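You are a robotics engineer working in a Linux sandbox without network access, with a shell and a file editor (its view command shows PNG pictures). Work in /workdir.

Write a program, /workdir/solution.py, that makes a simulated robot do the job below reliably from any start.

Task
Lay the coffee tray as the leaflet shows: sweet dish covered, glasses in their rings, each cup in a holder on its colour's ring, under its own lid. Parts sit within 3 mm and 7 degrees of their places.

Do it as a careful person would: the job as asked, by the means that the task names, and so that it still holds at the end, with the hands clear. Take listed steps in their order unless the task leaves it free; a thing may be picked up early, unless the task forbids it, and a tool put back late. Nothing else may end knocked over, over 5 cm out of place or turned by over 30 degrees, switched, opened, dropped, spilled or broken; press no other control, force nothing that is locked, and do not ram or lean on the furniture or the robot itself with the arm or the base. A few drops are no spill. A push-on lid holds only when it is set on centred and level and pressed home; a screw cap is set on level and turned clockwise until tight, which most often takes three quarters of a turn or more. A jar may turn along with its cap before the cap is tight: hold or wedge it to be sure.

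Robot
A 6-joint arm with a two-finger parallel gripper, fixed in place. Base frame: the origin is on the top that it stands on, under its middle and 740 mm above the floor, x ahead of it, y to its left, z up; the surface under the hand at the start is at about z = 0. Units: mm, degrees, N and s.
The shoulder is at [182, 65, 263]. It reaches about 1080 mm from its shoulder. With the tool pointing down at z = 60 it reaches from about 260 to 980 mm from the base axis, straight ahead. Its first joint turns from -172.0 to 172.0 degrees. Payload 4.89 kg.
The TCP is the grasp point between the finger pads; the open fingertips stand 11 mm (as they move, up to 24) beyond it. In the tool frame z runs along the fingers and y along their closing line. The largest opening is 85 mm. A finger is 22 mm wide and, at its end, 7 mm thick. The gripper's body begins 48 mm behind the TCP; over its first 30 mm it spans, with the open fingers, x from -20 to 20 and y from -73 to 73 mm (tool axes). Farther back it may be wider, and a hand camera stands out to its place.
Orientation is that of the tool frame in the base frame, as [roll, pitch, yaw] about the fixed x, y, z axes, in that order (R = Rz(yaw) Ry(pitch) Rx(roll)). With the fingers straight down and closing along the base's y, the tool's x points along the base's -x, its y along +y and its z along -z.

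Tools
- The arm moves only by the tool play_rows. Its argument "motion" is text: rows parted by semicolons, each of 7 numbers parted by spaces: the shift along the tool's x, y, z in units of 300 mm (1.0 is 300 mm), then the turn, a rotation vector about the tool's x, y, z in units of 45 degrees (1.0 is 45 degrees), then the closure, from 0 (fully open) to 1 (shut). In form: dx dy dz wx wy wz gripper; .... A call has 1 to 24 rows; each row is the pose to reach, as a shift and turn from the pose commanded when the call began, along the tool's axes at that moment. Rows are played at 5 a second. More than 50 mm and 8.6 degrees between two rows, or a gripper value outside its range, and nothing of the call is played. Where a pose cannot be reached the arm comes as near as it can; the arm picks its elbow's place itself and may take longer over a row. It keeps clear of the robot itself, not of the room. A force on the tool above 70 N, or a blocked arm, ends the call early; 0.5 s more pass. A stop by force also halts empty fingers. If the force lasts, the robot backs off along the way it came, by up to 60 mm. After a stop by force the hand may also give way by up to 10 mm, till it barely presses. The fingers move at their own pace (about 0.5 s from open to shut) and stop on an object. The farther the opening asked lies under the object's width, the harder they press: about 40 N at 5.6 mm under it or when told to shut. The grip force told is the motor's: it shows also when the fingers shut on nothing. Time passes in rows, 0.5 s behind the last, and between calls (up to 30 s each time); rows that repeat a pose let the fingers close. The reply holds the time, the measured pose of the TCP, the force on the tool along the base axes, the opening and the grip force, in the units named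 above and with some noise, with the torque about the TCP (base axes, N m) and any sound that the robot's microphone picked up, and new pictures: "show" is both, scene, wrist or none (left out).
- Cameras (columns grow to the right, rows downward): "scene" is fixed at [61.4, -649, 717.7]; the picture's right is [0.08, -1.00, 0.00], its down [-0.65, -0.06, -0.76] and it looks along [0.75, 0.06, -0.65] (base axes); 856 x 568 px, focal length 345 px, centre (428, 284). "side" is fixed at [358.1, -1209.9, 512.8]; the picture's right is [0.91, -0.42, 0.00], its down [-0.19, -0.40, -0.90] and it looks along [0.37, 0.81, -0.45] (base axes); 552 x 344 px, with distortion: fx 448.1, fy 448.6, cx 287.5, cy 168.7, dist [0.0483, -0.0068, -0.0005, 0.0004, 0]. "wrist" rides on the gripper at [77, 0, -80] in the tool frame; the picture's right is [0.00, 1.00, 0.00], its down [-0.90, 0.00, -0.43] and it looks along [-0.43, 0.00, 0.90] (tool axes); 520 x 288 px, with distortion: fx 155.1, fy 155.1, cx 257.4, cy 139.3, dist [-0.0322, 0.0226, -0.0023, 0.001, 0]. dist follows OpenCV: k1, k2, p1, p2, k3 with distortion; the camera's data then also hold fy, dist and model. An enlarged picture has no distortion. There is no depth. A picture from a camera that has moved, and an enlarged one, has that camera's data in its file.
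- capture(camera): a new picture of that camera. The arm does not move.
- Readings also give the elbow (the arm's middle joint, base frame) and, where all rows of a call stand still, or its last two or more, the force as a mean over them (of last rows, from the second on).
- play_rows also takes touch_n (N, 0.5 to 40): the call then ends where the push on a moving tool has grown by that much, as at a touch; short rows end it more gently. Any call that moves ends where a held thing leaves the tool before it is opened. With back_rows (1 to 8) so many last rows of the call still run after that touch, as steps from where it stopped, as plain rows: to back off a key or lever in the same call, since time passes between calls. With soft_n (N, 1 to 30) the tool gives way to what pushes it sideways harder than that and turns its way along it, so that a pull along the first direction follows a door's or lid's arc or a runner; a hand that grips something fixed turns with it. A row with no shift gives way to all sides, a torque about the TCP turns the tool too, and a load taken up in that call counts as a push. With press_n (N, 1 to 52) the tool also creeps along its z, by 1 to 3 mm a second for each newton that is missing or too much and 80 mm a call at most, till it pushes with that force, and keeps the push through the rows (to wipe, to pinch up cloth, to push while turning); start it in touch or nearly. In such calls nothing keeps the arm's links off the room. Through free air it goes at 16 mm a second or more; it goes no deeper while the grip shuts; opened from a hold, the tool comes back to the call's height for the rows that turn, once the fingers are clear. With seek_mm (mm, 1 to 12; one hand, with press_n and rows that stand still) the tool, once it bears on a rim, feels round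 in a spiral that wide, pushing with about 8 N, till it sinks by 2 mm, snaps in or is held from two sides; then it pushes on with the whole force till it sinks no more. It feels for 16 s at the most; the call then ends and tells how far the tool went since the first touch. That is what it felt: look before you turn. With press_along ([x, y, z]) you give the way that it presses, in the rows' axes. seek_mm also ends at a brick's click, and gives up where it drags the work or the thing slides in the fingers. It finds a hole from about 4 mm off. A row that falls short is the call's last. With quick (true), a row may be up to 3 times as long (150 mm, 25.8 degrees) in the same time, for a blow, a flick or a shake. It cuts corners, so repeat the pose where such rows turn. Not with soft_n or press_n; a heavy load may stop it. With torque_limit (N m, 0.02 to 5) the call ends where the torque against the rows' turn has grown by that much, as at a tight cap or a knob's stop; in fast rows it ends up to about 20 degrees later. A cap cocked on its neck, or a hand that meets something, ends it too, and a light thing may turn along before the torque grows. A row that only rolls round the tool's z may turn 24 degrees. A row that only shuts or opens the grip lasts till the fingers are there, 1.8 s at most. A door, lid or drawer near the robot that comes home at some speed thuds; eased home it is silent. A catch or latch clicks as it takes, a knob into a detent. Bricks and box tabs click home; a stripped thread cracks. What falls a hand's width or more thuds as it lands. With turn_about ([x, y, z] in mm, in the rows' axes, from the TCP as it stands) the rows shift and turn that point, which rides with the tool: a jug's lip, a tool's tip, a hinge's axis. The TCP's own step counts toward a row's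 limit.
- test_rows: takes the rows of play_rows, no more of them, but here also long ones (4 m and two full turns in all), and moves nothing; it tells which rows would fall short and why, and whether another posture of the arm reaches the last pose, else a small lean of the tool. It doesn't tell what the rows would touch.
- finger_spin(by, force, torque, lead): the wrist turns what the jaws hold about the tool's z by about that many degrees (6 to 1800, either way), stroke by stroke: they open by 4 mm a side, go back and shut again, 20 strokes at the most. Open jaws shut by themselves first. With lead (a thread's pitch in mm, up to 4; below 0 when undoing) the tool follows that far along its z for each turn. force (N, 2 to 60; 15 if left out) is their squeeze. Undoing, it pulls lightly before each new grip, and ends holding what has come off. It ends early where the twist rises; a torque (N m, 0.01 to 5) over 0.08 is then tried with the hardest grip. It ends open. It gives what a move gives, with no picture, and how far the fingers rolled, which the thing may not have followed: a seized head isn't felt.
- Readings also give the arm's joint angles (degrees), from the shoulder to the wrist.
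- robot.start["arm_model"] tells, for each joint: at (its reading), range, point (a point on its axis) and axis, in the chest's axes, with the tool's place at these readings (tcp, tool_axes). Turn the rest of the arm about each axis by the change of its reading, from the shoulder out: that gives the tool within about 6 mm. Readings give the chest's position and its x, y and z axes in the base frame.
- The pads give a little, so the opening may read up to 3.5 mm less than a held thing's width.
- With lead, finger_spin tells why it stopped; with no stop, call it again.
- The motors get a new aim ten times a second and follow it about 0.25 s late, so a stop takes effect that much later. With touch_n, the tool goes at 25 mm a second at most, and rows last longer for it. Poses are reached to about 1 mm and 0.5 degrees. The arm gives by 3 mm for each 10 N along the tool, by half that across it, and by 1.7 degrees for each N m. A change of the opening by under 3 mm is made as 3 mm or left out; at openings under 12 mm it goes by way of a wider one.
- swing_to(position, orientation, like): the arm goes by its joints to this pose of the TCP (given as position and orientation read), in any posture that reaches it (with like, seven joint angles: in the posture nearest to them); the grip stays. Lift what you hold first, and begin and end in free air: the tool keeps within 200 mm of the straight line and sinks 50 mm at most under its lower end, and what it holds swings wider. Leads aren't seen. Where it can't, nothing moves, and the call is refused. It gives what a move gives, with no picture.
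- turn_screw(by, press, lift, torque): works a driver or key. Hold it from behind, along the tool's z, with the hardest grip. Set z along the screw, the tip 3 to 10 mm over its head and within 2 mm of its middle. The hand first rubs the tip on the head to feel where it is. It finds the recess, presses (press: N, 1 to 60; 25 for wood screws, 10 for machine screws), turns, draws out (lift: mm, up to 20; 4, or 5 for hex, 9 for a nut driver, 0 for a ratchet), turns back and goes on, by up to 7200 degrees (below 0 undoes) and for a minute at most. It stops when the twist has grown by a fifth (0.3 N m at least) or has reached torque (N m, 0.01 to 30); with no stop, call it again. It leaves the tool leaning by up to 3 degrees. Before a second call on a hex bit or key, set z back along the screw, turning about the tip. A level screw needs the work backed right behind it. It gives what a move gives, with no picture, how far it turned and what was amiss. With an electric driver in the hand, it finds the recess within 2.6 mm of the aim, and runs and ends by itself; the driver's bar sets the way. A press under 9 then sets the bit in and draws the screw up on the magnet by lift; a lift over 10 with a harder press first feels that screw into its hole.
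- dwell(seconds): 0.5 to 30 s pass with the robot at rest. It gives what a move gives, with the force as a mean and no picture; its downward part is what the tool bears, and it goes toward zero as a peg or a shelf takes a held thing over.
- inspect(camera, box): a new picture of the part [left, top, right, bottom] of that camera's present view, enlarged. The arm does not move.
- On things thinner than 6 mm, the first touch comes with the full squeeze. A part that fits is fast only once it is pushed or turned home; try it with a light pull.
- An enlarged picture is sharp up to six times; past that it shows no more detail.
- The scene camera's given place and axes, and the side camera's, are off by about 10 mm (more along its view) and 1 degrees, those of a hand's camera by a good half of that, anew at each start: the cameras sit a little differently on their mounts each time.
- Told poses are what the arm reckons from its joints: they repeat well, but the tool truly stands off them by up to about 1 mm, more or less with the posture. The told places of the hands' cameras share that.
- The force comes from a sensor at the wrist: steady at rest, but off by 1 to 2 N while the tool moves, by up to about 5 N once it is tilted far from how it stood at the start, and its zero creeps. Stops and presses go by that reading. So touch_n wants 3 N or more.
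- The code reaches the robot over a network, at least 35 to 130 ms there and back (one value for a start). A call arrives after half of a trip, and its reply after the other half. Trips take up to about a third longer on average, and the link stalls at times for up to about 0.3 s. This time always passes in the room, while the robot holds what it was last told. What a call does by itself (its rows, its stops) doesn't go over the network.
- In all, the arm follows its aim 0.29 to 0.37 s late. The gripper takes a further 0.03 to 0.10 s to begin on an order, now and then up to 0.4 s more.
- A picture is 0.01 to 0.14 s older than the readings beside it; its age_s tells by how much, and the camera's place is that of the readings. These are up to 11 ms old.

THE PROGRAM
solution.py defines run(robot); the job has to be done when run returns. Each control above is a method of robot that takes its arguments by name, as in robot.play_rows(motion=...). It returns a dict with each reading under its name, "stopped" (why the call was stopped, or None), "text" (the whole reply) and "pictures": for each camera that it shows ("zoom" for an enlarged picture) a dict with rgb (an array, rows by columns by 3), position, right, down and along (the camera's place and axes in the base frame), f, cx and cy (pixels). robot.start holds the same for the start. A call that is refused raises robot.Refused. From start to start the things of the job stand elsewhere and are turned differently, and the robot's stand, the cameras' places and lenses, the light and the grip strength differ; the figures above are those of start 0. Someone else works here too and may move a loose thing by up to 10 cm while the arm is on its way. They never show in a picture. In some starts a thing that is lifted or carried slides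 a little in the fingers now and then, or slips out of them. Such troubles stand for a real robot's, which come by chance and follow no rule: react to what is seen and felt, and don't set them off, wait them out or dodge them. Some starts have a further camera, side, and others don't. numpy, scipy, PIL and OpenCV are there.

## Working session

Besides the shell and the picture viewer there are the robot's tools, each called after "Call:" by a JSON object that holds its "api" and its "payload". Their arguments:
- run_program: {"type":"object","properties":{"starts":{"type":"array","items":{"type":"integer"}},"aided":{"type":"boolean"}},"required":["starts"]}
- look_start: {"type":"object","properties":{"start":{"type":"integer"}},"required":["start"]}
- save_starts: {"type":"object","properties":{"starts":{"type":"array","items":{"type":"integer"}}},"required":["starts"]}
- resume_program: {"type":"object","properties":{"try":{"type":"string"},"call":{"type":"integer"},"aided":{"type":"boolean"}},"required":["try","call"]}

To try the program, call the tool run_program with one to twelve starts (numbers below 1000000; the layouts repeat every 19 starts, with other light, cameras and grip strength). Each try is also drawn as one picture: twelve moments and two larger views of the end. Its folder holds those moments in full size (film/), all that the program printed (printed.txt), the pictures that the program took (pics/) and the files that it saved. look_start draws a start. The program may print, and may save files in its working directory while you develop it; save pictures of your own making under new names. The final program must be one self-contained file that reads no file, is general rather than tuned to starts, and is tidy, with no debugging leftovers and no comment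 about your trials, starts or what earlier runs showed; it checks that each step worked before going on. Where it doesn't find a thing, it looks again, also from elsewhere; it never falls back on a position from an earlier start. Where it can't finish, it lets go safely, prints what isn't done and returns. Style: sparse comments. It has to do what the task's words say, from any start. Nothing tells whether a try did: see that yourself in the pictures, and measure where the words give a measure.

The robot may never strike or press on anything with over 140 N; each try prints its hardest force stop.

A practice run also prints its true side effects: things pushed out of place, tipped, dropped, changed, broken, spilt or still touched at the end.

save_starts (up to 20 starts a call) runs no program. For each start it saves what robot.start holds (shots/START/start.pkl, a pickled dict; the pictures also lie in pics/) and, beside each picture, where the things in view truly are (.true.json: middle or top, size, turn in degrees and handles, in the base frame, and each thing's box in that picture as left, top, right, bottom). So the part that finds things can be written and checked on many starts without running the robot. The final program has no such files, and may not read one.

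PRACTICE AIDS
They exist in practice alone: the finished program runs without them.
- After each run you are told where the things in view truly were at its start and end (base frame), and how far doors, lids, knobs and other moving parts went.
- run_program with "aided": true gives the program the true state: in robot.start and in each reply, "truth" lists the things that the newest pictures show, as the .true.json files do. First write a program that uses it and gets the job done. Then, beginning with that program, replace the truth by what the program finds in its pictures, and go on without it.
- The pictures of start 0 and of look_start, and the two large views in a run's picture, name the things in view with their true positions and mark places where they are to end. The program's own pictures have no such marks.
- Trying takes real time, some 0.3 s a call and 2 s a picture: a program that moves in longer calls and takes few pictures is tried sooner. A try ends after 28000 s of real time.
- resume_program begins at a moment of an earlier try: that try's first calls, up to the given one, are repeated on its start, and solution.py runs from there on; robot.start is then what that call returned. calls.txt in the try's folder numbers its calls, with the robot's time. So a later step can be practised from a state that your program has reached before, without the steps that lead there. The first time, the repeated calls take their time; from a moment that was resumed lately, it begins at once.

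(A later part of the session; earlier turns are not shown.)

```bash
cd /workdir && cat src/d_see.py src/e_find.py
```

```text
from c_arm import *  # DEV


# ---------------------------------------------------------------- pictures

def edge_field(log_image, soft=.04):
    """Per pixel a vector at twice the edge's normal angle, of length up to 1 by its contrast."""
    smooth = cv2.GaussianBlur(log_image, (0, 0), .8)
    gx, gy = cv2.Sobel(smooth, cv2.CV_32F, 1, 0) / 8, cv2.Sobel(smooth, cv2.CV_32F, 0, 1) / 8
    doubled = np.dstack([dot(gx, gx) - dot(gy, gy), 2 * dot(gx, gy)])
    strength = np.sqrt(norm(doubled)) + 1e-6
    return doubled / (strength * (strength + soft))[..., None]


def edge_code(tangent):
    x, y = np.moveaxis(unit(tangent), -1, 0)
    return np.stack([y * y - x * x, -2 * x * y], -1)


def sample(image, pixels):
    count = pixels.size // 2
    flat = np.zeros((count // 512 + 1, 512, 2), np.float32)
    flat.reshape(-1, 2)[:count] = pixels.reshape(-1, 2)
    out = cv2.remap(image, flat, None, cv2.INTER_LINEAR).reshape((-1,) + image.shape[2:])
    return out[:count].reshape(pixels.shape[:-1] + image.shape[2:])


class View:
    """A picture without distortion. `mount` corrects its camera's told place: shift and turn in its axes."""

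    def __init__(self, picture, mount=np.zeros(6), hand=None, opening=OPENING):
        self.rgb = picture['rgb']
        self.log = np.log(self.rgb.astype(np.float32) + 20)
        self.told = Pose(np.array(picture['position'], float),
                         np.array([picture['right'], picture['down'], picture['along']], float).T)
        self.f, self.centre = picture['f'], np.array([picture['cx'], picture['cy']]) - .5
        self.hand, self.opening = hand, opening
        self.set_mount(mount)

    def set_mount(self, mount):
        self.camera = Pose(self.told.world(mount[:3]), self.told.R @ turn(mount[3:]))
        self.eye = self.camera.p
        self._free, self._edges = None, {}

    def pixels(self, points):
        d = self.camera.local(points)
        return d[..., :2] / np.maximum(d[..., 2:], 5) * self.f + self.centre

    def scale(self, point):
        return self.f / max(self.camera.local(point)[2], 20)

    @property
    def free(self):
        """1 where the gripper doesn't block the view."""
        if self._free is None:
            self._free = np.ones(self.rgb.shape[:2], np.float32)
            for block in hand_blocks(self.opening) if self.hand else ():
                corners = np.clip(self.pixels(self.hand.world(block)), -3e4, 3e4).astype(np.int32)
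                cv2.fillConvexPoly(self._free, cv2.convexHull(corners), 0)
        return self._free

    def shows(self, points):
        return sample(self.free, self.pixels(points)) > .9

    def hues(self, points):
        return -np.diff(sample(self.log, self.pixels(points)))

    def edges(self, blur=0.):
        level = int(round(2 * np.log2(blur))) if blur > .6 else None
        if level not in self._edges:
            self._edges[level] = edge_field(self.log) * self.free[..., None] if level is None \
                else cv2.GaussianBlur(self.edges(), (0, 0), 2 ** (level / 2))
        return self._edges[level]

    @cached_property
    def soft_hues(self):
        return cv2.GaussianBlur(-np.diff(self.log), (0, 0), self.f / 70)

    def on_plane(self, points):
        """The edge field of the picture as laid onto a level grid of points, and what it shows of them."""
        pixels = self.pixels(points)
        step = norm(points[0, 1] - points[0, 0]) * self.scale(points.mean((0, 1)))
        image = cv2.GaussianBlur(self.log, (0, 0), step / 2.5) if step > 1.5 else self.log
        shown = cv2.erode((sample(self.free, pixels) > .99).astype(np.float32), np.ones((5, 5), np.uint8))
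        return edge_field(sample(image, pixels)) * shown[..., None], shown


def plane(frame, half, step, z):
    u, v = np.meshgrid(span(half[0], step), span(half[1], step))
    points = frame.world(np.dstack([u, v, 0 * u]))
    points[..., 2] = z
    return points


def circle_votes(edges, shown, radius, width):
    """For each pixel how well a circle round it lies on edges, and how much of that circle shows."""
    reach = int(radius + 3 * width)
    x, y = np.meshgrid(span(reach, 1), span(reach, 1))
    band = np.exp(-.5 * ((np.hypot(x, y) - radius) / width) ** 2)
    band = (band / band.sum()).astype(np.float32)
    code = edge_code(np.dstack([-y, x])).astype(np.float32)
    votes = sum(cv2.filter2D(edges[..., k], -1, band * code[..., k], borderType=cv2.BORDER_CONSTANT) for k in (0, 1))
    return votes, cv2.filter2D(shown, -1, band, borderType=cv2.BORDER_CONSTANT)


def climb(score, spread, rounds=9, tries=160):
    """The offsets that score best, by drawing ever closer round the best draws. `score(offsets, closeness)`."""
    rng = np.random.default_rng(1)
    spread = np.array(spread, float)
    mean, sigma = np.zeros(len(spread)), spread.copy()
    for _ in range(rounds):
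        draws = rng.normal(size=(tries // 2, len(spread))) * sigma
        draws = mean + np.vstack([draws, -draws])
        best = draws[np.argsort(-score(draws, sigma))[:tries // 8]]
        mean, sigma = best.mean(0), .35 * sigma + .65 * best.std(0)
    return mean


# ---------------------------------------------------------------- tray, board and leaflet

def search_tray(views, centre, half):
    """The best place for the pattern of rings within `half` of `centre`, and its score."""
    step = 2.
    points = plane(Pose.level(centre, 0), (half, half), step, TRAY_Z + RING_Z)
    votes, seen = np.sum([circle_votes(*view.on_plane(points), 21 / step, 1.) for view in views], 0)
    votes = ndimage.maximum_filter(np.minimum(votes / np.maximum(seen, 1), .6), 3)
    padded = np.pad(votes, 80)
    best = (-1, None)
    for yaw, size in product(range(0, 360, 3), (.96, 1., 1.04)):
        shifts = np.round(RINGS @ turn(yaw * Z).T * size / step).astype(int) + 80
        total = sum(padded[j:j + votes.shape[0], i:i + votes.shape[1]] for i, j, _ in shifts) / len(RINGS)
        if total.max() > best[0]:
            best = (total.max(), Pose.level(points.reshape(-1, 3)[total.argmax()] - RING_Z * Z, yaw))
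    return best


def ring_centre(view, centre, radius, painted):
    """Where the ring that is expected round `centre` lies, by its ridge; None if that isn't clear."""
    spokes, along = compass(np.arange(0, 360, 4.)), np.linspace(-5, 5, 31)
    design = np.c_[spokes[:, :2], np.ones(len(spokes))]
    for _ in range(5):
        pixels = view.pixels(centre + spokes[:, None] * (radius + along)[:, None])
        if sample(view.free, pixels).min() < .9:
            return None
        cuts = sample(view.log, pixels)
        inner, outer = cuts[:, :3].mean(1, keepdims=True), cuts[:, -3:].mean(1, keepdims=True)
        cuts = cuts - inner - (outer - inner) * (.5 + along / 10)[:, None]
        ridge = norm(cuts - .8 * painted * cuts.mean(2, keepdims=True))
        ridge = np.maximum(ridge - .3 * ridge.max(1, keepdims=True), 1e-9)
        offsets, weights = ridge @ along / ridge.sum(1), np.ones(len(spokes))
        for _ in range(4):
            fit = np.linalg.lstsq(design * weights[:, None], offsets * weights, rcond=None)[0]
            misses = offsets - design @ fit
            weights = 1 / np.hypot(1, misses / .4)
        centre = centre + [fit[0], fit[1], 0]
    return centre if np.median(abs(misses)) < .42 and abs(fit[2]) < 1.2 else None


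def align_tray(view, tray, spread):
    """The tray's frame, moved so that its rings lie on edges of this view."""
    spokes = compass(np.arange(0, 360, 15.))
    points = np.vstack([c + r * spokes for c, r in zip(RINGS, RING_RADII)])
    pixels = view.pixels(tray.world(points))
    code = edge_code(view.pixels(tray.world(points + .1 * np.tile(np.cross(Z, spokes), (len(RINGS), 1)))) - pixels)

    def moved(q):
        return Pose(tray.p + q[..., :3], turn(q[..., 3:] * Z) @ tray.R)

    def score(q, sigma):
        edges = view.edges(np.clip(sigma[0] * .5, 1.2, 3) * view.scale(tray.p))
        return dot(sample(edges, view.pixels(moved(q).world(points))), code).sum(1)

    return moved(climb(score, spread, tries=800))


def sight_rings(view, tray, among=range(len(RINGS))):
    """(view, ring number, pixel) for each ring that is clearly seen."""
    found = [(k, ring_centre(view, tray.world(RINGS[k]), RING_RADII[k], k < 4)) for k in among]
    return [(view, k, view.pixels(c)) for k, c in found if c is not None]


def adjust(sightings, tray, mount):
    """The tray's frame and the hand camera's mount that fit the sighted rings, and the typical miss in mm."""
    views = list({id(view): view for view, _, _ in sightings}.values())

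    def misses(q):
        for view in views:
            view.set_mount(q[4:])
        rings = Pose.level(q[:3], q[3]).world(RINGS)
        seen = [(view.pixels(rings[k]) - pixel) / view.scale(rings[k]) * (1 if k < 4 else .6)
                for view, k, pixel in sightings]
        return np.concatenate(seen + [[.4 * (q[2] - TRAY_Z)], .3 * q[4:] / [7, 7, 12, .8, .8, .8]])

    q = least_squares(misses, np.r_[tray.p, heading(tray.R[:, 0]), mount], loss='soft_l1', f_scale=.4).x
    return Pose.level(q[:3], q[3]), q[4:], np.median(abs(misses(q)[:-7]))


def ring_paints(views, tray):
    """For each of the eight outer rings its colour against the tray's floor, as logarithms."""
    spokes = compass(np.arange(0, 360, 6.))
    paints = []
    for centre, radius in zip(RINGS[:8], RING_RADII):
        ring, floor = (tray.world(centre + r * spokes) for r in (radius, radius - 7))
        steps = [(sample(v.log, v.pixels(ring)) - sample(v.log, v.pixels(floor)))[v.shows(ring)] for v in views]
        steps = np.vstack(steps + [np.zeros(3)])
        paints.append(np.median(steps - steps.mean(1, keepdims=True), 0))
    return np.array(paints)


def line_support(views, starts, ends, blur, count=24):
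    """How well sets of straight lines (..., lines, 3) lie on edges, as a mean over the views."""
    along = np.linspace(.02, .98, count)[:, None]
    total = 0
    for view in views:
        points = starts[..., None, :] + (ends - starts)[..., None, :] * along
        pixels = view.pixels(points)
        code = edge_code(view.pixels(points + .001 * (ends - starts)[..., None, :]) - pixels)
        total = total + dot(sample(view.edges(blur), pixels), code).mean((-1, -2))
    return total / len(views)


def search_leaflet(views, tray):
    """The leaflet's frame, from its outline in several views, and its score."""
    def frames(q):
        return Pose(tray.world(q * [1, 1, 0]) * [1, 1, 0], turn(q[:, 2:] * Z) @ tray.R)

    def score(q, blur):
        corners = frames(q).world(LEAFLET)
        return line_support(views, corners, np.roll(corners, 1, 1), blur, 14)

    coarse = grid(span(330, 14), np.arange(120, 420, 10.), span(36, 4))
    rough = np.concatenate([score(q, 3.) for q in np.array_split(coarse, 12)])
    fine = np.array([q + climb(lambda d, sigma: score(q + d, sigma[0] / 4), (9, 7, 2.5))
                     for q in coarse[np.argsort(-rough)[:12]]])
    scores = score(fine, 0)
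    return scores.max(), frames(fine)[scores.argmax()]


def search_board(views, tray):
    """The frame of the board that the tray stands on, from its four edges."""
    def score(q, blur):
        corners = Pose(tray.world(q * [1, 1, 0]) * [1, 1, 0], turn(q[:, 2:] * Z) @ tray.R).world(BOARD)
        return line_support(views, corners, np.roll(corners, 1, 1), blur, 60)

    coarse = grid(span(60, 4), span(52, 4), [0])
    q = coarse[score(coarse, 3.).argmax()]
    q = q + climb(lambda d, sigma: score(q + d, sigma[0]), (3, 3, .5), 5, 64)
    return Pose(tray.world(q * [1, 1, 0]) * [1, 1, 0], turn(q[2] * Z) @ tray.R)
from d_see import *  # DEV


# ---------------------------------------------------------------- finding the parts

LOG = []  # DEV
def unhidden(points, eye, others):
    """Which of the points no other part hides from the eye."""
    keep = np.ones(len(points), bool)
    for other in others:
        way = eye - points.mean(0)
        along = np.clip(dot(other.middle - points.mean(0), way) / dot(way, way), 0, 1)
        if not other.shape.clear and norm(points.mean(0) + along * way - other.middle) < 80:
            frame = other.frame
            keep &= ~other.shape.hides(frame.local(points), frame.local(eye), last=130)
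    return keep


def coded(view, points, tangents, step):
    """Edge codes for contour points, shortened where the points crowd in the picture."""
    pixels = view.pixels(points)
    code = edge_code(view.pixels(points + .1 * tangents) - pixels)
    near = np.exp(-cdist(pixels, pixels, 'sqeuclidean') / (.6 * step * view.scale(points.mean(0))) ** 2)
    return code / (near * np.maximum(code @ code.T, 0)).sum(1, keepdims=True)


def outline(part, view, step, others=()):
    """The part's contour as far as this view shows it: points, their edge codes, and the share shown."""
    frame = part.frame
    points, tangents = part.shape.contour(frame.local(view.eye), step)
    points, tangents = frame.world(points), tangents @ frame.R.T
    keep = view.shows(points) & unhidden(points, view.eye, others)
    return points[keep], coded(view, points, tangents, step)[keep], keep.mean()


def showing(views, point, margin):
    """The views that show, in some detail, what lies within `margin` of the point."""
    around = point + margin * np.vstack([np.zeros(3), compass(np.arange(0, 360, 45.))])
    return [v for v in views if v.f > .7 * norm(point - v.eye) and v.shows(around).any()]


def fit(part, views, spread, axes=np.eye(3), pivot=None, others=(), passes=2, step=2.5, tries=120):
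    """The part, moved onto the edges of the views. `spread`: how far it may shift along and turn about the axes."""
    spread = np.array(spread, float)
    views = showing(views, part.middle, part.shape.radius)
    for _ in range(passes):
        seen = [(v, *outline(part, v, step, others)) for v in views]
        seen = [s[:3] for s in seen if s[3] > .12]
        if not seen:
            return replace(part, match=0.)
        centre = part.middle if pivot is None else pivot
        count = sum(norm(code).sum() for _, _, code in seen) + 40 / step

        def moved(q):
            return Pose(centre + q[..., :3] @ axes.T, turn(q[..., 3:] @ axes.T))

        def score(q, sigma):
            blur, motion = .45 * max(sigma[:3].max(), sigma[3:].max() * .4), moved(q)
            return sum(dot(sample(v.edges(min(blur, 3.) * v.scale(centre)), v.pixels(motion.world(points - centre))),
                           code).sum(1) for v, points, code in seen) / count

        best = climb(score, spread, 7, tries)
        part = replace(part.carried(Pose(centre, np.eye(3)), moved(best)), match=score(best[None], 0 * spread)[0])
        spread = np.minimum(spread, [1.2] * 3 + [2.5] * 3)
    return part


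def resting(part, room):
    """The part, lowered or raised onto the floor under it."""
    if part.tilt < 3:
        return replace(part, foot=part.foot * [1, 1, 0] + room.floor(part.foot) * Z)
    hull = part.hull
    return replace(part, foot=part.foot + (room.floor(hull) - hull[:, 2]).max() * Z)


def peaks(scores, size, least, most):
    """Indices of the highest local peaks."""
    at = np.argwhere((scores == ndimage.maximum_filter(scores, size)) & (scores > least))
    return [tuple(k) for k in at[np.argsort(-scores[tuple(at.T)])[:most]]]


def upright_guesses(views, room, frame, half, kinds):
    """Places where the rim of an upright part shows."""
    step, guesses = 1.5, []
    for kind, floor in product(kinds, (BOARD_Z + 1, 0)):
        radius, height = SHAPES[kind].rim
        points = plane(frame, half, step, floor + height)
        votes, seen = np.zeros((2,) + points.shape[:2], np.float32)
        for view in views:
            shown = np.argwhere(view.shows(points[::8, ::8]) & (view.f > .7 * norm(points[::8, ::8] - view.eye)))
            if len(shown) > 8:
                (j0, i0), (j1, i1) = np.maximum(8 * shown.min(0) - 24, 0), 8 * shown.max(0) + 24
                v, s = circle_votes(*view.on_plane(points[j0:j1, i0:i1]), radius / step, 1.)
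                votes[j0:j1, i0:i1] += v
                seen[j0:j1, i0:i1] += s
        votes = votes / (seen + .4) * (abs(room.floor(points) - floor) < 6)
        guesses += [resting(Part(kind, points[k], Z, match=votes[k]), room) for k in peaks(votes, 13, .2, 30)]
    return guesses


def paint_strength(hues):
    return (hues - WOOD) @ unit(np.array(list(PAINTS.values())) - WOOD).T


def looks_like(hues, stuff, kind):
    if stuff == 'paint':
        return paint_strength(hues).max(-1) > (.42 if kind == 'lid' else .22)
    return norm(hues - GOLD) < .25 if stuff == 'gold' else norm(hues - GREY) < .3


def standing_out(views, room, points, kind):
    """Which points, in most views that show them, have a hue of this kind of part and not the floor's."""
    shown = np.array([v.shows(points) & (v.f > .7 * norm(points - v.eye)) for v in views])
    hues = np.array([sample(v.soft_hues, v.pixels(points)) for v in views])
    odd = np.any([looks_like(hues, stuff, '') for stuff in SHAPES[kind].stuffs], 0)
    floors = room.floor(points)
    for floor in np.unique(floors[shown.any(0)]):
        here = floors == floor
        odd[:, here] &= norm(hues[:, here] - np.median(hues[shown & here], 0)) > .075
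    return (odd & shown).sum(0) > .6 * shown.sum(0)


def lying_guesses(views, room, middles, kind):
    """Toppled parts, with their middles at some of these points, whose contours show best."""
    shape, guesses = SHAPES[kind], []
    squares = np.unique(middles[:, :2] // 70, axis=0, return_inverse=True)[1].ravel()
    for group in (middles[squares == k] for k in np.unique(squares)):
        near, best = showing(views, group.mean(0), 30), []
        for tilt, yaw in product(shape.rests, range(0, 360, 15)):
            axis = turn(tilt * compass(yaw)) @ Z
            part = Part(kind, group.mean(0) - axis * shape.height / 2, axis)
            frame, hull, shifts = part.frame, part.hull, group - part.middle
            hull = hull[np.argsort(hull[:, 2])[:24]] + shifts[:, None]
            shifts[:, 2] += (room.floor(hull) - hull[..., 2]).max(1)
            total, count = np.zeros(len(group)), 15
            for view in near:
                points, tangents = shape.template(frame.local(view.eye))
                points = frame.world(points)
                code, pixels = coded(view, points, tangents @ frame.R.T, 6), view.pixels(points + shifts[:, None])
                total += np.einsum('pnk,nk->p', sample(view.edges(1.5 * view.scale(part.foot)), pixels), code)
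                count = count + sample(view.free, pixels) @ norm(code)
            k = np.argmax(total / count)
            best.append(replace(part, foot=part.foot + shifts[k], match=(total / count)[k]))
        guesses += sorted(best, key=lambda p: -p.match)[:4]
    return sorted(guesses, key=lambda p: -p.match)


def tint(part, views, stuff, others=()):
    """The typical hue of the part's faces of this stuff; None if they don't show."""
    samples = [np.zeros((0, 2))]
    for view in showing(views, part.middle, part.shape.radius):
        points = part.frame.world(part.shape.surface(part.frame.local(view.eye), stuff))
        if len(points):
            points = points[view.shows(points) & unhidden(points, view.eye, others)]
        if len(points):
            samples.append(view.hues(points))
    samples = np.vstack(samples)
    if stuff == 'paint':  # glaze seen at a slant mirrors the table
        samples = samples[np.argsort(norm(samples - WOOD))[int(.6 * len(samples)):]]
    return np.median(samples, 0) if len(samples) > 5 else None


def judged(part, views, others=()):
    """The part with its colour, and with a lower match where it hasn't the look of its kind."""
    part = replace(part)
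    for stuff in part.shape.stuffs:
        hue = tint(part, views, stuff, others)
        if hue is not None:
            part.match *= 1 if looks_like(hue, stuff, part.kind) else .6
            if stuff == 'paint':
                part.colour = list(PAINTS)[paint_strength(hue).argmax()]
    return part


def sure(part):
    return part.match > (.39 if part.shape.clear else .48) * (1 if part.tilt < 8 else .82)


def apart(a, b):
    return min(a.gap(b.at(np.arange(4, b.shape.height, 4.)[:, None])).min(), b.gap(a.middle)) > 6


def lacking(parts):
    """How many of each sort are not among these parts."""
    return Counter(SET) - Counter((p.kind, p.colour) for p in parts)


def search_parts(views, room, centre, half, doubted=()):
    """Parts of the set within `half` of `centre`, besides the known ones. Doubted sightings count for less."""
    frame, known, found = Pose(centre, room.tray.R), room.parts, []

    def admit(candidates):
        for part in candidates:
            if part.match > .25 and all(apart(part, other) for other in known + found):
                part = judged(part, views, known + found)
                part.match *= .88 ** sum(d.kind == part.kind and norm(d.middle - part.middle) < 6
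                                         and angle(d.axis, part.axis) < 15 for d in doubted)
                yield part

    def keep(candidates):
        for part in sorted(admit(candidates), key=lambda p: -p.match):
            if sure(part) and lacking(known + found)[part.kind, part.colour] \
                    and all(apart(part, other) for other in known + found):
                found.append(part)

    def kinds():
        return sorted({kind for kind, _ in lacking(known + found)})

    guesses = [g for g in upright_guesses(views, room, frame, half, kinds()) if all(apart(g, k) for k in known)]
    keep([fit(g, views, (2, 2, 0, 0, 0, 0), others=known, passes=1, step=4, tries=48) for g in guesses])
    middles = plane(frame, half, 4, 0).reshape(-1, 3)
    middles[:, 2] = room.floor(middles) + 22
    for kind in kinds():
        likely = standing_out(views, room, middles, kind) & (room.fixed_gap(middles) > 10)
        for part in known + found:
            likely &= part.gap(middles) > 12
        guesses = lying_guesses(views, room, middles[likely], kind)[:24]
        LOG.append((kind, int(likely.sum()), guesses))  # DEV
        keep([fit(g, views, (3, 3, 1.5, 5, 5, 7), others=known + found, step=4) for g in guesses])
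    return found
```

```bash
cd /workdir && cat src/e_plan.py src/f_eyes.py; cat dev/wrapper.py dev/rec.py dev/ed.py dev/shown.py dev/load.py
```

```text
from e_find import *  # DEV


# ---------------------------------------------------------------- planning a move

SQUEEZE, STAND_OFF = 8., 85.


@dataclass
class Hold:
    """A way to hold a part: where it then sits in the tool's frame, and how wide it is there."""
    part: Part
    width: float
    opening: float
    lean: float
    cost: float

    @property
    def contact(self):
        """The point of the part's axis that lies between the pads."""
        return self.part.at(np.clip(dot((fingertip(self.width) - 8) * Z - self.part.foot, self.part.axis),
                                    0, self.part.shape.height))

    @property
    def load(self):
        """Points round the part, and round where it would be after a slide."""
        return np.vstack([self.part.hull, self.part.hull + 14 * Z])

    def poses(self, part, yaws):
        """Poses of the hand with which the held part lies as this one does."""
        R = part.frame.R @ turn(np.multiply.outer(yaws, Z)) @ self.part.frame.R.T
        return Pose(part.foot - R @ self.part.foot, R)

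    def pose_near(self, part, hand):
        """Of those poses, the one that is turned least from this."""
        axis = hand.R @ self.part.axis
        R = turn(unit(np.cross(axis, part.axis)) * angle(axis, part.axis)) @ hand.R
        return Pose(part.foot - R @ self.part.foot, R)


def holds(part):
    """Ways to hold the part, best first. A grip is (height on the part, depth, offset on the pad, cost)."""
    shape = part.shape
    grips = [(shape.grip_z, shape.grip_depth, 0, 0), (shape.grip_z, .6 * shape.grip_depth, 0, 1.5),
             (shape.grip_z - 1, 5.5, 6, 5)]
    leans = span(49, 7)
    if part.tilt > 45:
        top = shape.rim[1]
        grips = [(top - 6, 9, 0, 0), (top - 6, 5, 0, 1), (top / 2, 9, 0, 2), (4, 6, 0, 4)] if top > 20 \
            else grips + [(top, 7, 0, 2)]
        leans = span(130, 10)
    heights = np.arange(0, shape.height, .5)
    radii = np.interp(heights, shape.outer[1:, 1], shape.outer[1:, 0])
    found = []
    for (height, depth, offset, cost), lean in product(grips, leans):
        axis, aside = hand_pose(0., lean).T @ Z, -np.sign(lean) * offset * X
        x, _, z = ((heights - height)[:, None] * axis + aside).T
        width = 2 * radii[(abs(x) <= 11) & (z <= depth) & (z > depth - 36)].max()
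        held = replace(part, foot=(fingertip(width) - depth) * Z + aside - height * axis, axis=axis)
        cost += abs(lean) / (7 if part.tilt < 45 else 25) + .5 * (lean < 0)
        found += [Hold(held, width, width + slack, lean, cost + extra) for slack, extra in ((14, 0), (7, 5))]
    return sorted(found, key=lambda hold: hold.cost)


def approaches(room, part, hold, hand):
    """Poses in which the open hand can reach or leave the part, best first, and the gaps that they leave."""
    poses, opening = hold.poses(part, np.arange(0, 360, 7.5)), hold.opening
    gaps, bare = np.full(len(poses), 99.), room.changed(without=part)
    stages = [(room, -back, 0) for back in (0, 12, 30, 55, STAND_OFF)] + [(bare, 0, up) for up in (20, 50, 90)]
    for scene, along, up in stages:
        ok = gaps > 1.5
        if ok.any():
            gaps[ok] = np.minimum(gaps[ok], scene.clearance(poses[ok].backed(-along).shifted(up * Z), opening))
    ok = gaps > 1.5
    if not ok.any():
        return []
    poses, gaps = poses[ok], gaps[ok]
    roomy = np.minimum(bare.clearance(poses, opening + 8), 16)
    joints = solve_arm(poses)[0]
    awkward = abs(joints[:, 5] - solve_arm(Pose.join([hand]))[0][0, 5]) / 90 + np.maximum(abs(joints[:, 5]) - 120, 0) / 15
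    merit = 1.5 * np.minimum(gaps, 4) + .4 * roomy - awkward - np.maximum(40 - joints[:, 2], 0) / 10
    for pose in room.failed:
        merit -= 3 * ((norm(poses.p - pose.p) < 20) & (norm(rotvec(poses.R @ pose.R.T)) < 25))
    return [(merit[k], poses[k]) for k in np.argsort(-merit)]


def free_spots(room, part):
    """Places on the board where the part can be set down for a while: upright, then lying."""
    points = room.board.world(np.c_[grid(span(BOARD_HALF[0] - 32, 12), span(BOARD_HALF[1] - 32, 12))] @ np.eye(2, 3))
    points[:, 2] = BOARD_Z
    space = room.outside(room.tray, TRAY_HALF, points)
    for other in room.parts:
        if other is not part:
            space = np.minimum(space, norm((points - other.middle)[:, :2]) - 32)
    merit = np.minimum(space, 75) - np.maximum(abs(norm(points) - 650) - 150, 0) / 4 - norm(points - part.foot) / 40
    merit[(space < 38) | (norm(points - part.foot) < 40)] = -np.inf
    spots = []
    while len(spots) < 10 and merit.max() > -np.inf:
        spots.append(points[merit.argmax()])
        merit[norm(points - spots[-1]) < 70] = -np.inf
    yield from (replace(part, foot=spot, axis=Z) for spot in spots)
    for spot, yaw in product(spots[:2] if part.tilt > 45 else (), (0, 180, 90, 270)):
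        axis = turn(min(part.shape.rests, key=lambda rest: abs(rest - part.tilt)) * compass(heading(room.board.R[:, 0]) + yaw)) @ Z
        yield resting(replace(part, foot=spot - axis * part.shape.height / 2, axis=axis), room)


@dataclass
class Plan:
    hold: Hold
    take: Pose
    target: Part
    put: Pose


def plan_move(room, hand, part, targets):
    """The best way to bring the part to the first of the targets that it can be brought to."""
    bare = room.changed(without=part)
    options, takes = holds(part), {}
    for target, steepest in targets:
        best = None
        for k, hold in enumerate(options):
            if abs(hold.lean) > steepest or best and best[0] > 22 - hold.cost:
                continue
            if k not in takes:
                takes[k] = approaches(room, part, hold, hand)
            puts = takes[k] and approaches(bare.changed(adding=target), target, hold, takes[k][0][1])
            for (a, take), (b, put) in sorted(product(takes[k][:3], puts[:3]), key=lambda t: -t[0][0] - t[1][0])[:4]:
                if best and a + b - hold.cost <= best[0]:
                    break
                if bare.route(take.shifted(20 * Z), put.shifted(60 * Z), hold.width, hold.load):
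                    best = a + b - hold.cost, Plan(hold, take, target, put)
        if best:
            return best[1]
    return None
from e_plan import *  # DEV


# ---------------------------------------------------------------- looking

OVERHEAD = 400.


class Eyes:
    """Takes the hand's camera where it is wanted, and pictures from there."""

    def __init__(self, robot, arm, room):
        self.robot, self.arm, self.room = robot, arm, room
        self.lens = robot.start['pictures']['wrist']
        self.size = np.array(self.lens['rgb'].shape[1::-1])
        told = View(self.lens).told
        self.told = Pose(arm.pose.local(told.p), arm.pose.R.T @ told.R)
        self.mount = np.zeros(6)
        self.log = []  # DEV

    def picture(self, box=None):
        box = [0, 0, *self.size] if box is None else box
        reply = self.robot.inspect(camera='wrist', box=[int(v) for v in box])
        return View(reply['pictures']['zoom'], self.mount, self.arm.pose, self.arm.width)

    def close_up(self, points, margin):
        """An enlarged picture of these points and `margin` mm round them."""
        camera = Pose(self.told.world(self.mount[:3]), self.told.R @ turn(self.mount[3:]))
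        d = camera.local(self.arm.pose.local(np.reshape(points, (-1, 3))))
        depth = np.maximum(d[:, 2:], 40)
        pixels = d[:, :2] / depth * self.lens['f'] + [self.lens['cx'], self.lens['cy']]
        reach = margin * norm(d)[:, None] * self.lens['f'] / depth ** 2
        first, last = (pixels - reach).min(0), (pixels + reach).max(0)
        centre, half = np.clip((first + last) / 2, 25, self.size - 25), np.maximum((last - first) / 2, 24)
        return self.picture([*np.maximum(centre - half, 0), *np.minimum(centre + half, self.size)])

    def tiles(self):
        """The part of the view that the gripper leaves free, in four enlarged pictures."""
        w, h = self.size
        return [self.picture([x * w, y * h, (x + .39) * w, (y + .39) * h]) for x in (.13, .48) for y in (0, .33)]

    def travel(self, goal, load=None):
        corners = self.room.route(self.arm.aim, goal, self.arm.opening, load)
        if corners:
            self.arm.follow(corners[1:])
        return bool(corners)

    def stand_at(self, eye, yaw, lean):
        """Brings the camera to `eye`, or as near to that as the arm can."""
        options = grid(span(60, 20), span(30, 10), np.arange(0, 241, 30.), [0, 50, 120])
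        options = options[np.argsort(abs(options) @ [.5, 1.5, 1, 1], kind='stable')]
        R = hand_pose(yaw + options[:, 0], lean + options[:, 1])
        inward = unit((SHOULDER - eye) * [1, 1, 0])
        poses = Pose(eye + options[:, 2:3] * inward + options[:, 3:] * Z - R @ self.told.p, R)
        clear = np.flatnonzero((self.room.clearance(poses, self.arm.opening) > 15) & (poses.p[:, 2] > 135))
        return any(self.travel(poses[k]) for k in clear[:4])

    def rise(self):
        if self.arm.aim.p[2] < OVERHEAD:
            self.arm.follow([self.arm.aim.shifted((OVERHEAD - self.arm.aim.p[2]) * Z)])

    def tray_guesses(self):
        """Rough places of the tray: by the fixed camera, then by the hand's from all round."""
        def scene():
            return View(self.robot.capture(camera='scene')['pictures']['scene'])

        yield search_tray([scene()], SHOULDER, 1100)
        for yaw in (-30, 30, -90, 90):
            if self.stand_at(SHOULDER * X + 450 * compass(yaw) + (OVERHEAD + 80) * Z, yaw, 0):
                yield search_tray([self.picture()], self.arm.pose.p, 600)
                yield search_tray([scene()], SHOULDER, 1100)

    def find_tray(self):
        self.rise()
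        for score, guess in self.tray_guesses():
            yaw = heading(guess.p)
            if score < .22 or not self.stand_at(guess.p * [1, 1, 0] + (OVERHEAD + 80) * Z, yaw, -10):
                continue
            view = self.close_up(guess.p, 190)
            score, tray = search_tray([view], guess.p, 240)
            if score > .25:
                both = [align_tray(view, Pose(tray.p, turn(flip * Z) @ tray.R), (5, 5, 12, 1.5)) for flip in (0, 180)]
                paints = [norm(ring_paints([view], a)) for a in both]
                return both[np.argmax([p[:4].sum() - p[4:].sum() for p in paints])], view
        raise Trouble('the tray was not found')

    def find_tray_again(self):
        tray, view = self.find_tray()
        tray, _, _ = adjust(sight_rings(view, tray), tray, self.mount)
        return Pose(np.r_[tray.p[:2], TRAY_Z], tray.R)

    def set_up(self):
        """Finds the tray, the camera's true place on the hand, the leaflet and the board."""
        room = self.room
        tray, view = self.find_tray()
        sightings = sight_rings(view, tray)
        tray, self.mount, _ = adjust(sightings, tray, self.mount)
        away = heading(-tray.R[:, 1])
        overviews = []
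        for u, v, swing in ((-130, 210, -15), (130, 130, 15)):
            if self.stand_at(tray.world([u, v, OVERHEAD + 110]), away + swing, -22):
                overviews.append(self.picture())
        room.leaflet = search_leaflet(overviews, tray)[1]
        room.tray = tray
        for u, height, swing, lean in ((-100, 250, 0, -15), (100, 250, 0, -15), (60, 230, 80, -22),
                                       (-60, 230, -80, -22), (60, 220, -80, 10), (0, 190, 0, 0)):
            back = height * np.tan(np.radians(lean + 14)) * compass(away + swing)
            if self.stand_at(tray.world([u, -30, height]) - back, away + swing, lean):
                view = self.close_up(tray.world([u / 3, 0, 0]), 135)
                sightings += sight_rings(view, align_tray(view, tray, (4, 4, 5, .5)))
                tray, self.mount, miss = adjust(sightings, tray, self.mount)
                self.log.append((len(sightings), *tray.p, heading(tray.R[:, 0]), *self.mount, miss))  # DEV
        for view in overviews:
            view.set_mount(self.mount)
        score, room.leaflet = search_leaflet(overviews, tray)
        self.leaflet_score = score  # DEV
        room.tray = Pose(np.r_[tray.p[:2], TRAY_Z], tray.R)
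        return list({id(view): view for view, _, _ in sightings}.values())

    def survey(self):
        """Pictures of the whole board and of the table beside it."""
        tray = self.room.tray
        away = heading(-tray.R[:, 1])
        stations = [(60, 40, 0, -15), (180, -60, 0, 0), (330, -70, 90, -10), (400, 170, 0, -10), (300, 130, 90, -10)]
        views = []
        for side, (u, v, swing, lean) in product((-1, 1), stations):
            if self.stand_at(tray.world([side * u, v, 290]), away + side * swing, lean):
                views += self.tiles()
        return views

    def look_closely(self, part):
        """Close pictures of the part from two sides."""
        yaws = heading(part.foot) + np.array([-45, 45])
        return [self.close_up(part.hull, 9) for yaw in yaws
                if self.stand_at(part.middle - 50 * compass(yaw) + 190 * Z, yaw, 0)]

    def look_round(self, point):
        """Pictures of what lies round the point, from two sides."""
        views = []
        for swing in (-45, 45):
            yaw = heading(point) + swing
            if self.stand_at(point * [1, 1, 0] - 40 * compass(yaw) + 310 * Z, yaw, -10):
                views += self.tiles()
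        return views
import sys; sys.path[:0]=['/workdir/src','/workdir/dev']
import g_job
from rec import *
def run(robot):
    t=time.time()
    robot=Rec(robot); J=g_job.Job
    def make(r):
        job=J(r); instrument(job,r); return job
    g_job.Job=make
    try: g_job.run(robot)
    finally: g_job.Job=J
    print('real',round(time.time()-t))
import pickle,time,numpy as np,cv2
class Rec:
    def __init__(s,robot):
        s.robot=robot; s.start=robot.start; s.Refused=robot.Refused; s.n=0; s.truth=robot.start.get('truth'); s.t=0; s.last=robot.start
    def __getattr__(s,name):
        f=getattr(s.robot,name)
        def call(**k):
            r=f(**k); s.n+=1; s.truth=r.get('truth',s.truth); s.t=r.get('time',s.t)
            if 'position' in r: s.last=r
            if name=='play_rows':
                extra=[l for l in r['text'].split('\n') if not l.startswith(('time','position','orientation','wrist_force','ft_torque','grip_','joint','elbow','chest','truth','mean force','stops so far')) and 'as much as was asked' not in l and l.strip()]
                if extra: s.log('!!',s.n,' | '.join(extra)[:300],r['position'],r['wrist_force'],r['grip_width'])
            return r
        return call
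    def log(s,*a): print(*a,file=open('log.txt','a'))
def pack(v):
    return dict(png=cv2.imencode('.png',v.rgb)[1],position=v.told.p,right=v.told.R[:,0],down=v.told.R[:,1],along=v.told.R[:,2],f=v.f,cx=v.centre[0]+.5,cy=v.centre[1]+.5,hand=(v.hand.p,v.hand.R) if v.hand else None,opening=v.opening)
def unpack(d,mount):
    from d_see import View,Pose
    return View(dict(d,rgb=cv2.imdecode(d['png'],1)),mount,Pose(*d['hand']) if d['hand'] else None,d['opening'])
def fmt(w):
    if isinstance(w,(float,np.floating)): return '%.2f'%w
    if isinstance(w,(np.ndarray,list)): return '['+' '.join('%.1f'%x for x in np.ravel(w))+']'
    return str(w)
def instrument(job,robot):
    def note(*words,views=(),parts=()):
        robot.log(*[fmt(w) for w in words],f'#{robot.n} t{robot.t:.0f}')
        if views or words[0].endswith('MOVE'):
            with open('notes.pkl','ab') as f:
                pickle.dump(dict(words=words,n=robot.n,views=[pack(v) for v in views],parts=parts,room=job.room,mount=job.eyes.mount,held=job.held,rings=job.rings,truth=robot.truth,places=job.places),f)
    job.note=note
def notes(folder):
    out=[]
    with open(folder+'/notes.pkl','rb') as f:
        while True:
            try: out.append(pickle.load(f))
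            except EOFError: return out
def revive(job,n):
    job.room.__dict__.update(n['room'].__dict__); job.eyes.mount=n['mount']; job.held=n['held']; job.rings=n['rings']; job.places=n['places']
def resumed(robot,folder,call):
    from g_job import Job
    robot=Rec(robot)
    robot.start=dict(robot.start,pictures={'wrist':robot.capture(camera='wrist')['pictures']['wrist']}); robot.n=call
    job=Job(robot); instrument(job,robot)
    N=notes('/workdir/runs/'+folder)
    revive(job,min(N,key=lambda n:abs(n['n']-call-.4)))
    if job.held: job.arm.opening=job.held.width-8
    return robot,job
def edit(p,*pairs):
    p='/workdir/src/'+p; s=open(p).read()
    for a,b in pairs:
        assert s.count(a)==1,(p,a,s.count(a))
        s=s.replace(a,b)
    open(p,'w').write(s)
import sys; sys.path[:0]=['/workdir/dev']
from load import *
def overlay(n,k=-1,scale=1.):
    v=unpack(n['views'][0],n['mount']); im=cv2.resize(v.rgb[...,::-1],None,fx=scale,fy=scale,interpolation=cv2.INTER_CUBIC)
    if n['parts'] and k is not None:
        p=n['parts'][k]; others=[o for o in n['room'].parts if norm(o.middle-n['parts'][0].middle)>1]
        for x,y in (v.pixels(outline(p,v,3,others)[0])+.5)*scale-.5: cv2.circle(im,(int(x*8),int(y*8)),6,(255,0,255),-1,cv2.LINE_AA,3)
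    cv2.putText(im,f"{n['n']} {n['words'][0]}",(3,14),0,.5,(0,255,0),1); return im
if __name__=='__main__':
    N={n['n']:n for n in notes(sys.argv[1]) if n['views']}
    cv2.imwrite('/tmp/m.png',mont([overlay(N[int(a)],-1,float(sys.argv[3])) for a in sys.argv[4:]],int(sys.argv[2])))
import sys; sys.path[:0]=['/workdir/src','/workdir/dev']
from g_job import *; from rec import *; from mont import mont
np.set_printoptions(suppress=True,precision=2,linewidth=200)
STARTS=[0,1,4,7,8,9,11,14,15,16]
def load(s,key='views'):
    d=pickle.load(open(f'/workdir/runs/006_start{s}/survey.pkl','rb'))
    room=Room(); room.tray=Pose(*d['tray']); room.leaflet=Pose(*d['leaflet']); room.board=Pose(*d['board'])
    return d,room,[unpack(v,d['mount']) for v in d[key]]
def kind_of(n):
    return 'holder' if 'holder' in n else 'lid' if 'lid' in n else 'cup' if 'porcelain' in n else 'glass' if 'glass' in n else None
def truth_at(d,p,key='truth'):
    T=[t for t in d[key] if kind_of(t['name'])]
    t=min(T,key=lambda t:norm(np.array(t['centre'])[:2]-p[:2])); return t,np.array(t['centre'])-p
def draw(view,parts,col=(0,255,0),step=1.5):
    im=view.rgb[...,::-1].copy()
    for p in parts:
        pts=outline(p,view,step)[0]
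        for x,y in view.pixels(pts): cv2.circle(im,(int(round(x*4)),int(round(y*4))),2,col,-1,cv2.LINE_AA,2)
    return im
```

```bash
cd /workdir && ls runs/026_start16 && cat runs/026_start16/printed.txt | cut -c1-200 && grep -n -v -E '^(  refit|held|seat|touch|grip|$)' runs/026_start16/log.txt | cut -c1-150 | head -70
```

```text
calls.txt
film
film.png
log.txt
notes.pkl
pics
printed.txt
solution.py
the glass is not where it was
the glass is not where it was
the glass is not where it was
the glass is not where it was
the arm fell short
the arm fell short
the arm fell short
the arm fell short
the arm fell short
the arm fell short
the green cup is not where it was
the yellow cup is not where it was
not done: glass
real 1379
1:stock 18 {} #70 t68
3:MOVE dish [497.5 -552.0 12.0] 0.00 lean 0.00 cost 0.00 True #70 t68
5:look dish [-0.3 -0.2 0.0] 0.00 0.68 #72 t102
7:look dish [0.1 -0.1 0.0] 0.00 0.63 #75 t105
14:look dish [0.1 -0.2 0.0] 0.00 0.66 #89 t125
16:MOVE cover [1036.4 -142.2 12.0] 0.00 lean 21.00 cost 3.00 True #89 t125
18:look cover [0.2 -0.1 0.0] 0.00 0.58 #91 t128
20:look cover [-0.1 -0.2 0.0] 0.00 0.56 #94 t131
27:look cover [0.2 -0.1 0.0] 0.00 0.59 #108 t151
29:MOVE glass [346.8 -580.9 12.0] 0.00 lean 0.00 cost 0.00 True #108 t151
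31:look glass [-0.0 -0.2 0.0] 0.00 0.63 #110 t154
33:look glass [0.1 -0.2 0.0] 0.00 0.63 #113 t157
40:look glass [0.4 0.1 0.0] 0.00 0.66 #127 t175
42:MOVE glass [792.6 -144.5 12.0] 0.00 lean 0.00 cost 0.00 True #127 t175
44:look glass [-0.2 -0.2 0.0] 0.00 0.63 #129 t178
46:look glass [0.1 0.1 0.0] 0.00 0.65 #132 t181
53:look glass [0.3 0.2 0.0] 0.00 0.68 #146 t200
55:MOVE glass [827.2 8.8 15.0] 85.45 lean 90.00 cost 4.60 False #146 t200
56:look glass [-0.2 0.2 -0.5] 84.97 0.52 #148 t210
57:look glass [-0.1 0.1 1.0] 86.86 0.57 #151 t212
62:look glass [-5.4 -5.5 -1.5] 86.94 0.43 #165 t236
64:MOVE glass [779.4 -77.6 27.3] 86.94 lean -60.00 cost 4.90 False #165 t236
65:look glass [-0.4 1.1 -0.3] 87.01 0.59 #168 t246
66:look glass [0.1 0.6 -0.0] 86.64 0.62 #171 t248
72:look glass [0.5 1.0 0.0] 0.00 0.61 #185 t272
74:MOVE glass [529.3 -527.5 12.0] 0.00 lean 0.00 cost 0.00 True #185 t272
76:look glass [0.3 -0.0 0.0] 0.00 0.66 #187 t276
78:look glass [0.2 0.3 0.0] 0.00 0.66 #190 t279
85:look glass [0.0 -0.0 0.0] 0.00 0.64 #204 t298
86:TROUBLE the glass is not where it was #204 t298
95:stock 18 {} #216 t310
97:MOVE glass [658.6 -509.6 10.6] 60.51 lean 30.00 cost 2.20 True #216 t310
98:look glass [3.1 -1.0 -6.4] 47.24 0.35 #218 t319
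99:TROUBLE the glass is not where it was #218 t319
110:stock 18 {} #239 t348
112:MOVE glass [597.8 -247.1 27.8] 78.59 lean 60.00 cost 3.40 False #239 t348
113:look glass [5.1 2.6 6.6] 89.28 0.06 #241 t359
114:TROUBLE the glass is not where it was #241 t359
123:stock 18 {} #253 t367
125:MOVE glass [656.5 -507.6 14.6] 62.61 lean 30.00 cost 1.20 True #253 t367
126:look glass [4.0 -0.5 -6.0] 47.38 0.32 #255 t375
127:TROUBLE the glass is not where it was #255 t375
137:stock 17 {('glass', ''): 1} #276 t403
152:stock 17 {('glass', ''): 1} #326 t444
154:MOVE glass [363.5 -454.8 15.8] 87.91 lean -60.00 cost 3.90 False #326 t444
155:look glass [0.8 -0.2 0.1] 87.77 0.61 #329 t466
156:look glass [-0.1 0.1 -0.6] 87.24 0.65 #332 t468
162:look glass [1.8 0.8 0.0] 0.00 0.62 #345 t490
164:MOVE glass [386.3 -520.0 12.0] 0.00 lean 0.00 cost 0.00 True #345 t490
166:look glass [0.6 -0.1 0.0] 0.00 0.65 #347 t494
168:look glass [-0.3 0.0 0.0] 0.00 0.64 #350 t496
170:TROUBLE the arm fell short #355 t506
175:look glass [0.3 1.5 0.0] 0.00 0.64 #365 t521
191:stock 17 {('glass', ''): 1} #415 t561
193:MOVE glass [529.5 -527.2 12.0] 0.00 lean 0.00 cost 0.00 True #415 t561
195:look glass [-0.6 -0.4 0.0] 0.00 0.65 #417 t577
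197:look glass [0.3 0.1 0.0] 0.00 0.67 #420 t580
199:TROUBLE the arm fell short #425 t591
207:look glass [-0.5 -0.9 0.0] 0.00 0.63 #440 t615
223:stock 17 {('glass', ''): 1} #490 t655
225:MOVE glass [528.7 -529.6 12.0] 0.00 lean 0.00 cost 0.00 True #490 t655
227:look glass [-0.5 -0.4 0.0] 0.00 0.64 #492 t673
229:look glass [-0.2 0.0 0.0] 0.00 0.67 #495 t675
231:TROUBLE the arm fell short #500 t687
236:look glass [0.9 1.3 0.0] 0.00 0.63 #510 t702
252:stock 17 {('glass', ''): 1} #560 t743
254:MOVE glass [530.1 -528.4 12.0] 0.00 lean 0.00 cost 0.00 True #560 t743
256:look glass [-0.1 -0.1 0.0] 0.00 0.64 #562 t761
258:look glass [-0.2 -0.1 0.0] 0.00 0.66 #565 t763
265:look glass [-0.6 0.4 0.0] 0.00 0.67 #579 t784
```

```bash
cd /workdir && cat runs/026_start30/printed.txt | cut -c1-200 && grep -n -E '^(MOVE|stock|TROUBLE)' runs/026_start30/log.txt | cut -c1-150 | head -70
```

```text
no cover is to be seen
the cover is not where it was
there is no way to take the cover
there is no way to take the cover
there is no way to take the cover
there is no way to take the cover
there is no way to take the cover
there is no way to take the cover
there is no way to take the cover
stopped in row 5: the held thing left the tool; the commanded pose is now the measured one
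the glass slipped out
the glass is not where it was
the glass ring is not where it was
the cover is not where it was
the cover is not where it was
the cover is not where it was
the cover is not where it was
the cover is not where it was
the cover is not where it was
not done: cover
real 1334
1:stock 17 {('cover', ''): 1} #70 t72
3:MOVE dish [525.6 -490.9 12.0] 0.00 lean 0.00 cost 0.00 True #70 t72
15:TROUBLE no cover is to be seen #89 t130
31:stock 18 {} #141 t171
33:MOVE cover [1063.8 -159.8 12.0] 0.00 lean 28.00 cost 9.00 True #141 t171
38:TROUBLE the cover is not where it was #146 t185
41:stock 18 {} #154 t195
43:MOVE green cup [990.3 -223.1 12.0] 0.00 lean 14.00 cost 2.00 False #154 t195
54:TROUBLE there is no way to take the cover #173 t229
63:stock 18 {} #191 t257
64:TROUBLE there is no way to take the cover #191 t257
73:stock 18 {} #209 t286
74:TROUBLE there is no way to take the cover #209 t286
80:stock 18 {} #222 t304
81:TROUBLE there is no way to take the cover #222 t304
87:stock 18 {} #234 t324
88:TROUBLE there is no way to take the cover #234 t324
97:stock 18 {} #251 t355
98:TROUBLE there is no way to take the cover #251 t355
107:stock 18 {} #269 t385
108:TROUBLE there is no way to take the cover #269 t385
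114:stock 18 {} #282 t403
116:MOVE glass [396.7 -467.4 12.0] 0.00 lean 0.00 cost 0.00 True #282 t403
123:TROUBLE stopped in row 5: the held thing left the tool; the commanded pose is now the measured one #292 t419
131:stock 18 {} #304 t430
133:MOVE glass [747.6 -108.6 12.0] 0.00 lean 0.00 cost 0.00 True #304 t430
146:MOVE glass [510.8 -673.6 12.0] 0.00 lean 0.00 cost 0.00 True #323 t461
159:MOVE glass [842.6 45.5 12.0] 0.00 lean 0.00 cost 0.00 True #342 t487
172:MOVE glass [649.4 -439.2 14.0] 60.90 lean -30.00 cost 1.70 True #361 t514
174:TROUBLE the glass is not where it was #363 t518
187:stock 18 {} #375 t529
189:MOVE glass [441.7 -424.9 26.7] 86.22 lean 30.00 cost 3.20 True #375 t529
195:TROUBLE the glass ring is not where it was #388 t556
210:stock 18 {} #411 t588
212:MOVE glass [434.1 -432.6 12.0] 0.00 lean 0.00 cost 0.00 True #411 t588
225:MOVE holder [362.5 -600.3 12.0] 0.00 lean 0.00 cost 0.00 True #430 t616
238:MOVE holder [910.9 -292.0 12.0] 0.00 lean 0.00 cost 0.00 True #449 t643
251:MOVE holder [802.1 -154.8 12.0] 0.00 lean 0.00 cost 0.00 True #468 t669
264:MOVE cover [773.3 -262.9 34.3] 98.52 lean 100.00 cost 6.00 False #487 t695
266:TROUBLE the cover is not where it was #489 t700
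279:stock 18 {} #505 t717
281:MOVE cover [784.2 -283.6 43.7] 126.26 lean 110.00 cost 6.40 False #505 t717
283:TROUBLE the cover is not where it was #507 t729
296:stock 18 {} #523 t749
298:MOVE cover [781.2 -287.3 42.1] 125.77 lean 110.00 cost 6.40 False #523 t749
300:TROUBLE the cover is not where it was #525 t757
313:stock 18 {} #541 t778
315:MOVE cover [785.9 -281.4 39.6] 128.21 lean -120.00 cost 7.30 False #541 t778
317:TROUBLE the cover is not where it was #543 t785
330:stock 18 {} #559 t805
332:MOVE cover [776.8 -289.0 39.0] 120.75 lean 90.00 cost 5.60 False #559 t805
334:TROUBLE the cover is not where it was #561 t813
346:stock 18 {} #573 t824
348:MOVE cover [770.8 -284.0 40.8] 120.87 lean 110.00 cost 6.40 False #573 t824
350:TROUBLE the cover is not where it was #575 t833
363:stock 17 {('cover', ''): 1} #591 t852
380:stock 18 {} #641 t893
382:MOVE holder [310.0 -538.2 12.0] 0.00 lean 0.00 cost 0.00 True #641 t893
395:MOVE blue cup [742.3 11.7 18.9] 83.37 lean 90.00 cost 4.60 False #660 t929
404:MOVE blue cup [737.7 -62.9 30.4] 86.31 lean 50.00 cost 3.00 False #679 t964
414:MOVE blue cup [762.7 -100.8 12.0] 0.00 lean 0.00 cost 0.00 True #697 t991
427:MOVE red cup [734.0 -478.9 12.0] 0.00 lean 0.00 cost 0.00 True #716 t1019
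440:MOVE green cup [560.9 -577.8 12.0] 0.00 lean 0.00 cost 0.00 True #735 t1044
453:MOVE yellow cup [457.6 -547.2 12.0] 0.00 lean 0.00 cost 0.00 True #754 t1070
466:MOVE blue lid [663.8 -554.5 12.0] 0.00 lean 0.00 cost 0.00 True #773 t1097
479:MOVE red lid [835.7 -380.5 12.0] 0.00 lean 0.00 cost 0.00 True #792 t1121
492:MOVE green lid [322.2 -434.3 7.4] 24.99 lean 7.00 cost 1.00 True #811 t1146
503:MOVE yellow lid [863.2 -94.3 12.0] 0.00 lean 0.00 cost 0.00 True #831 t1177
525:stock 18 {} #862 t1213
```

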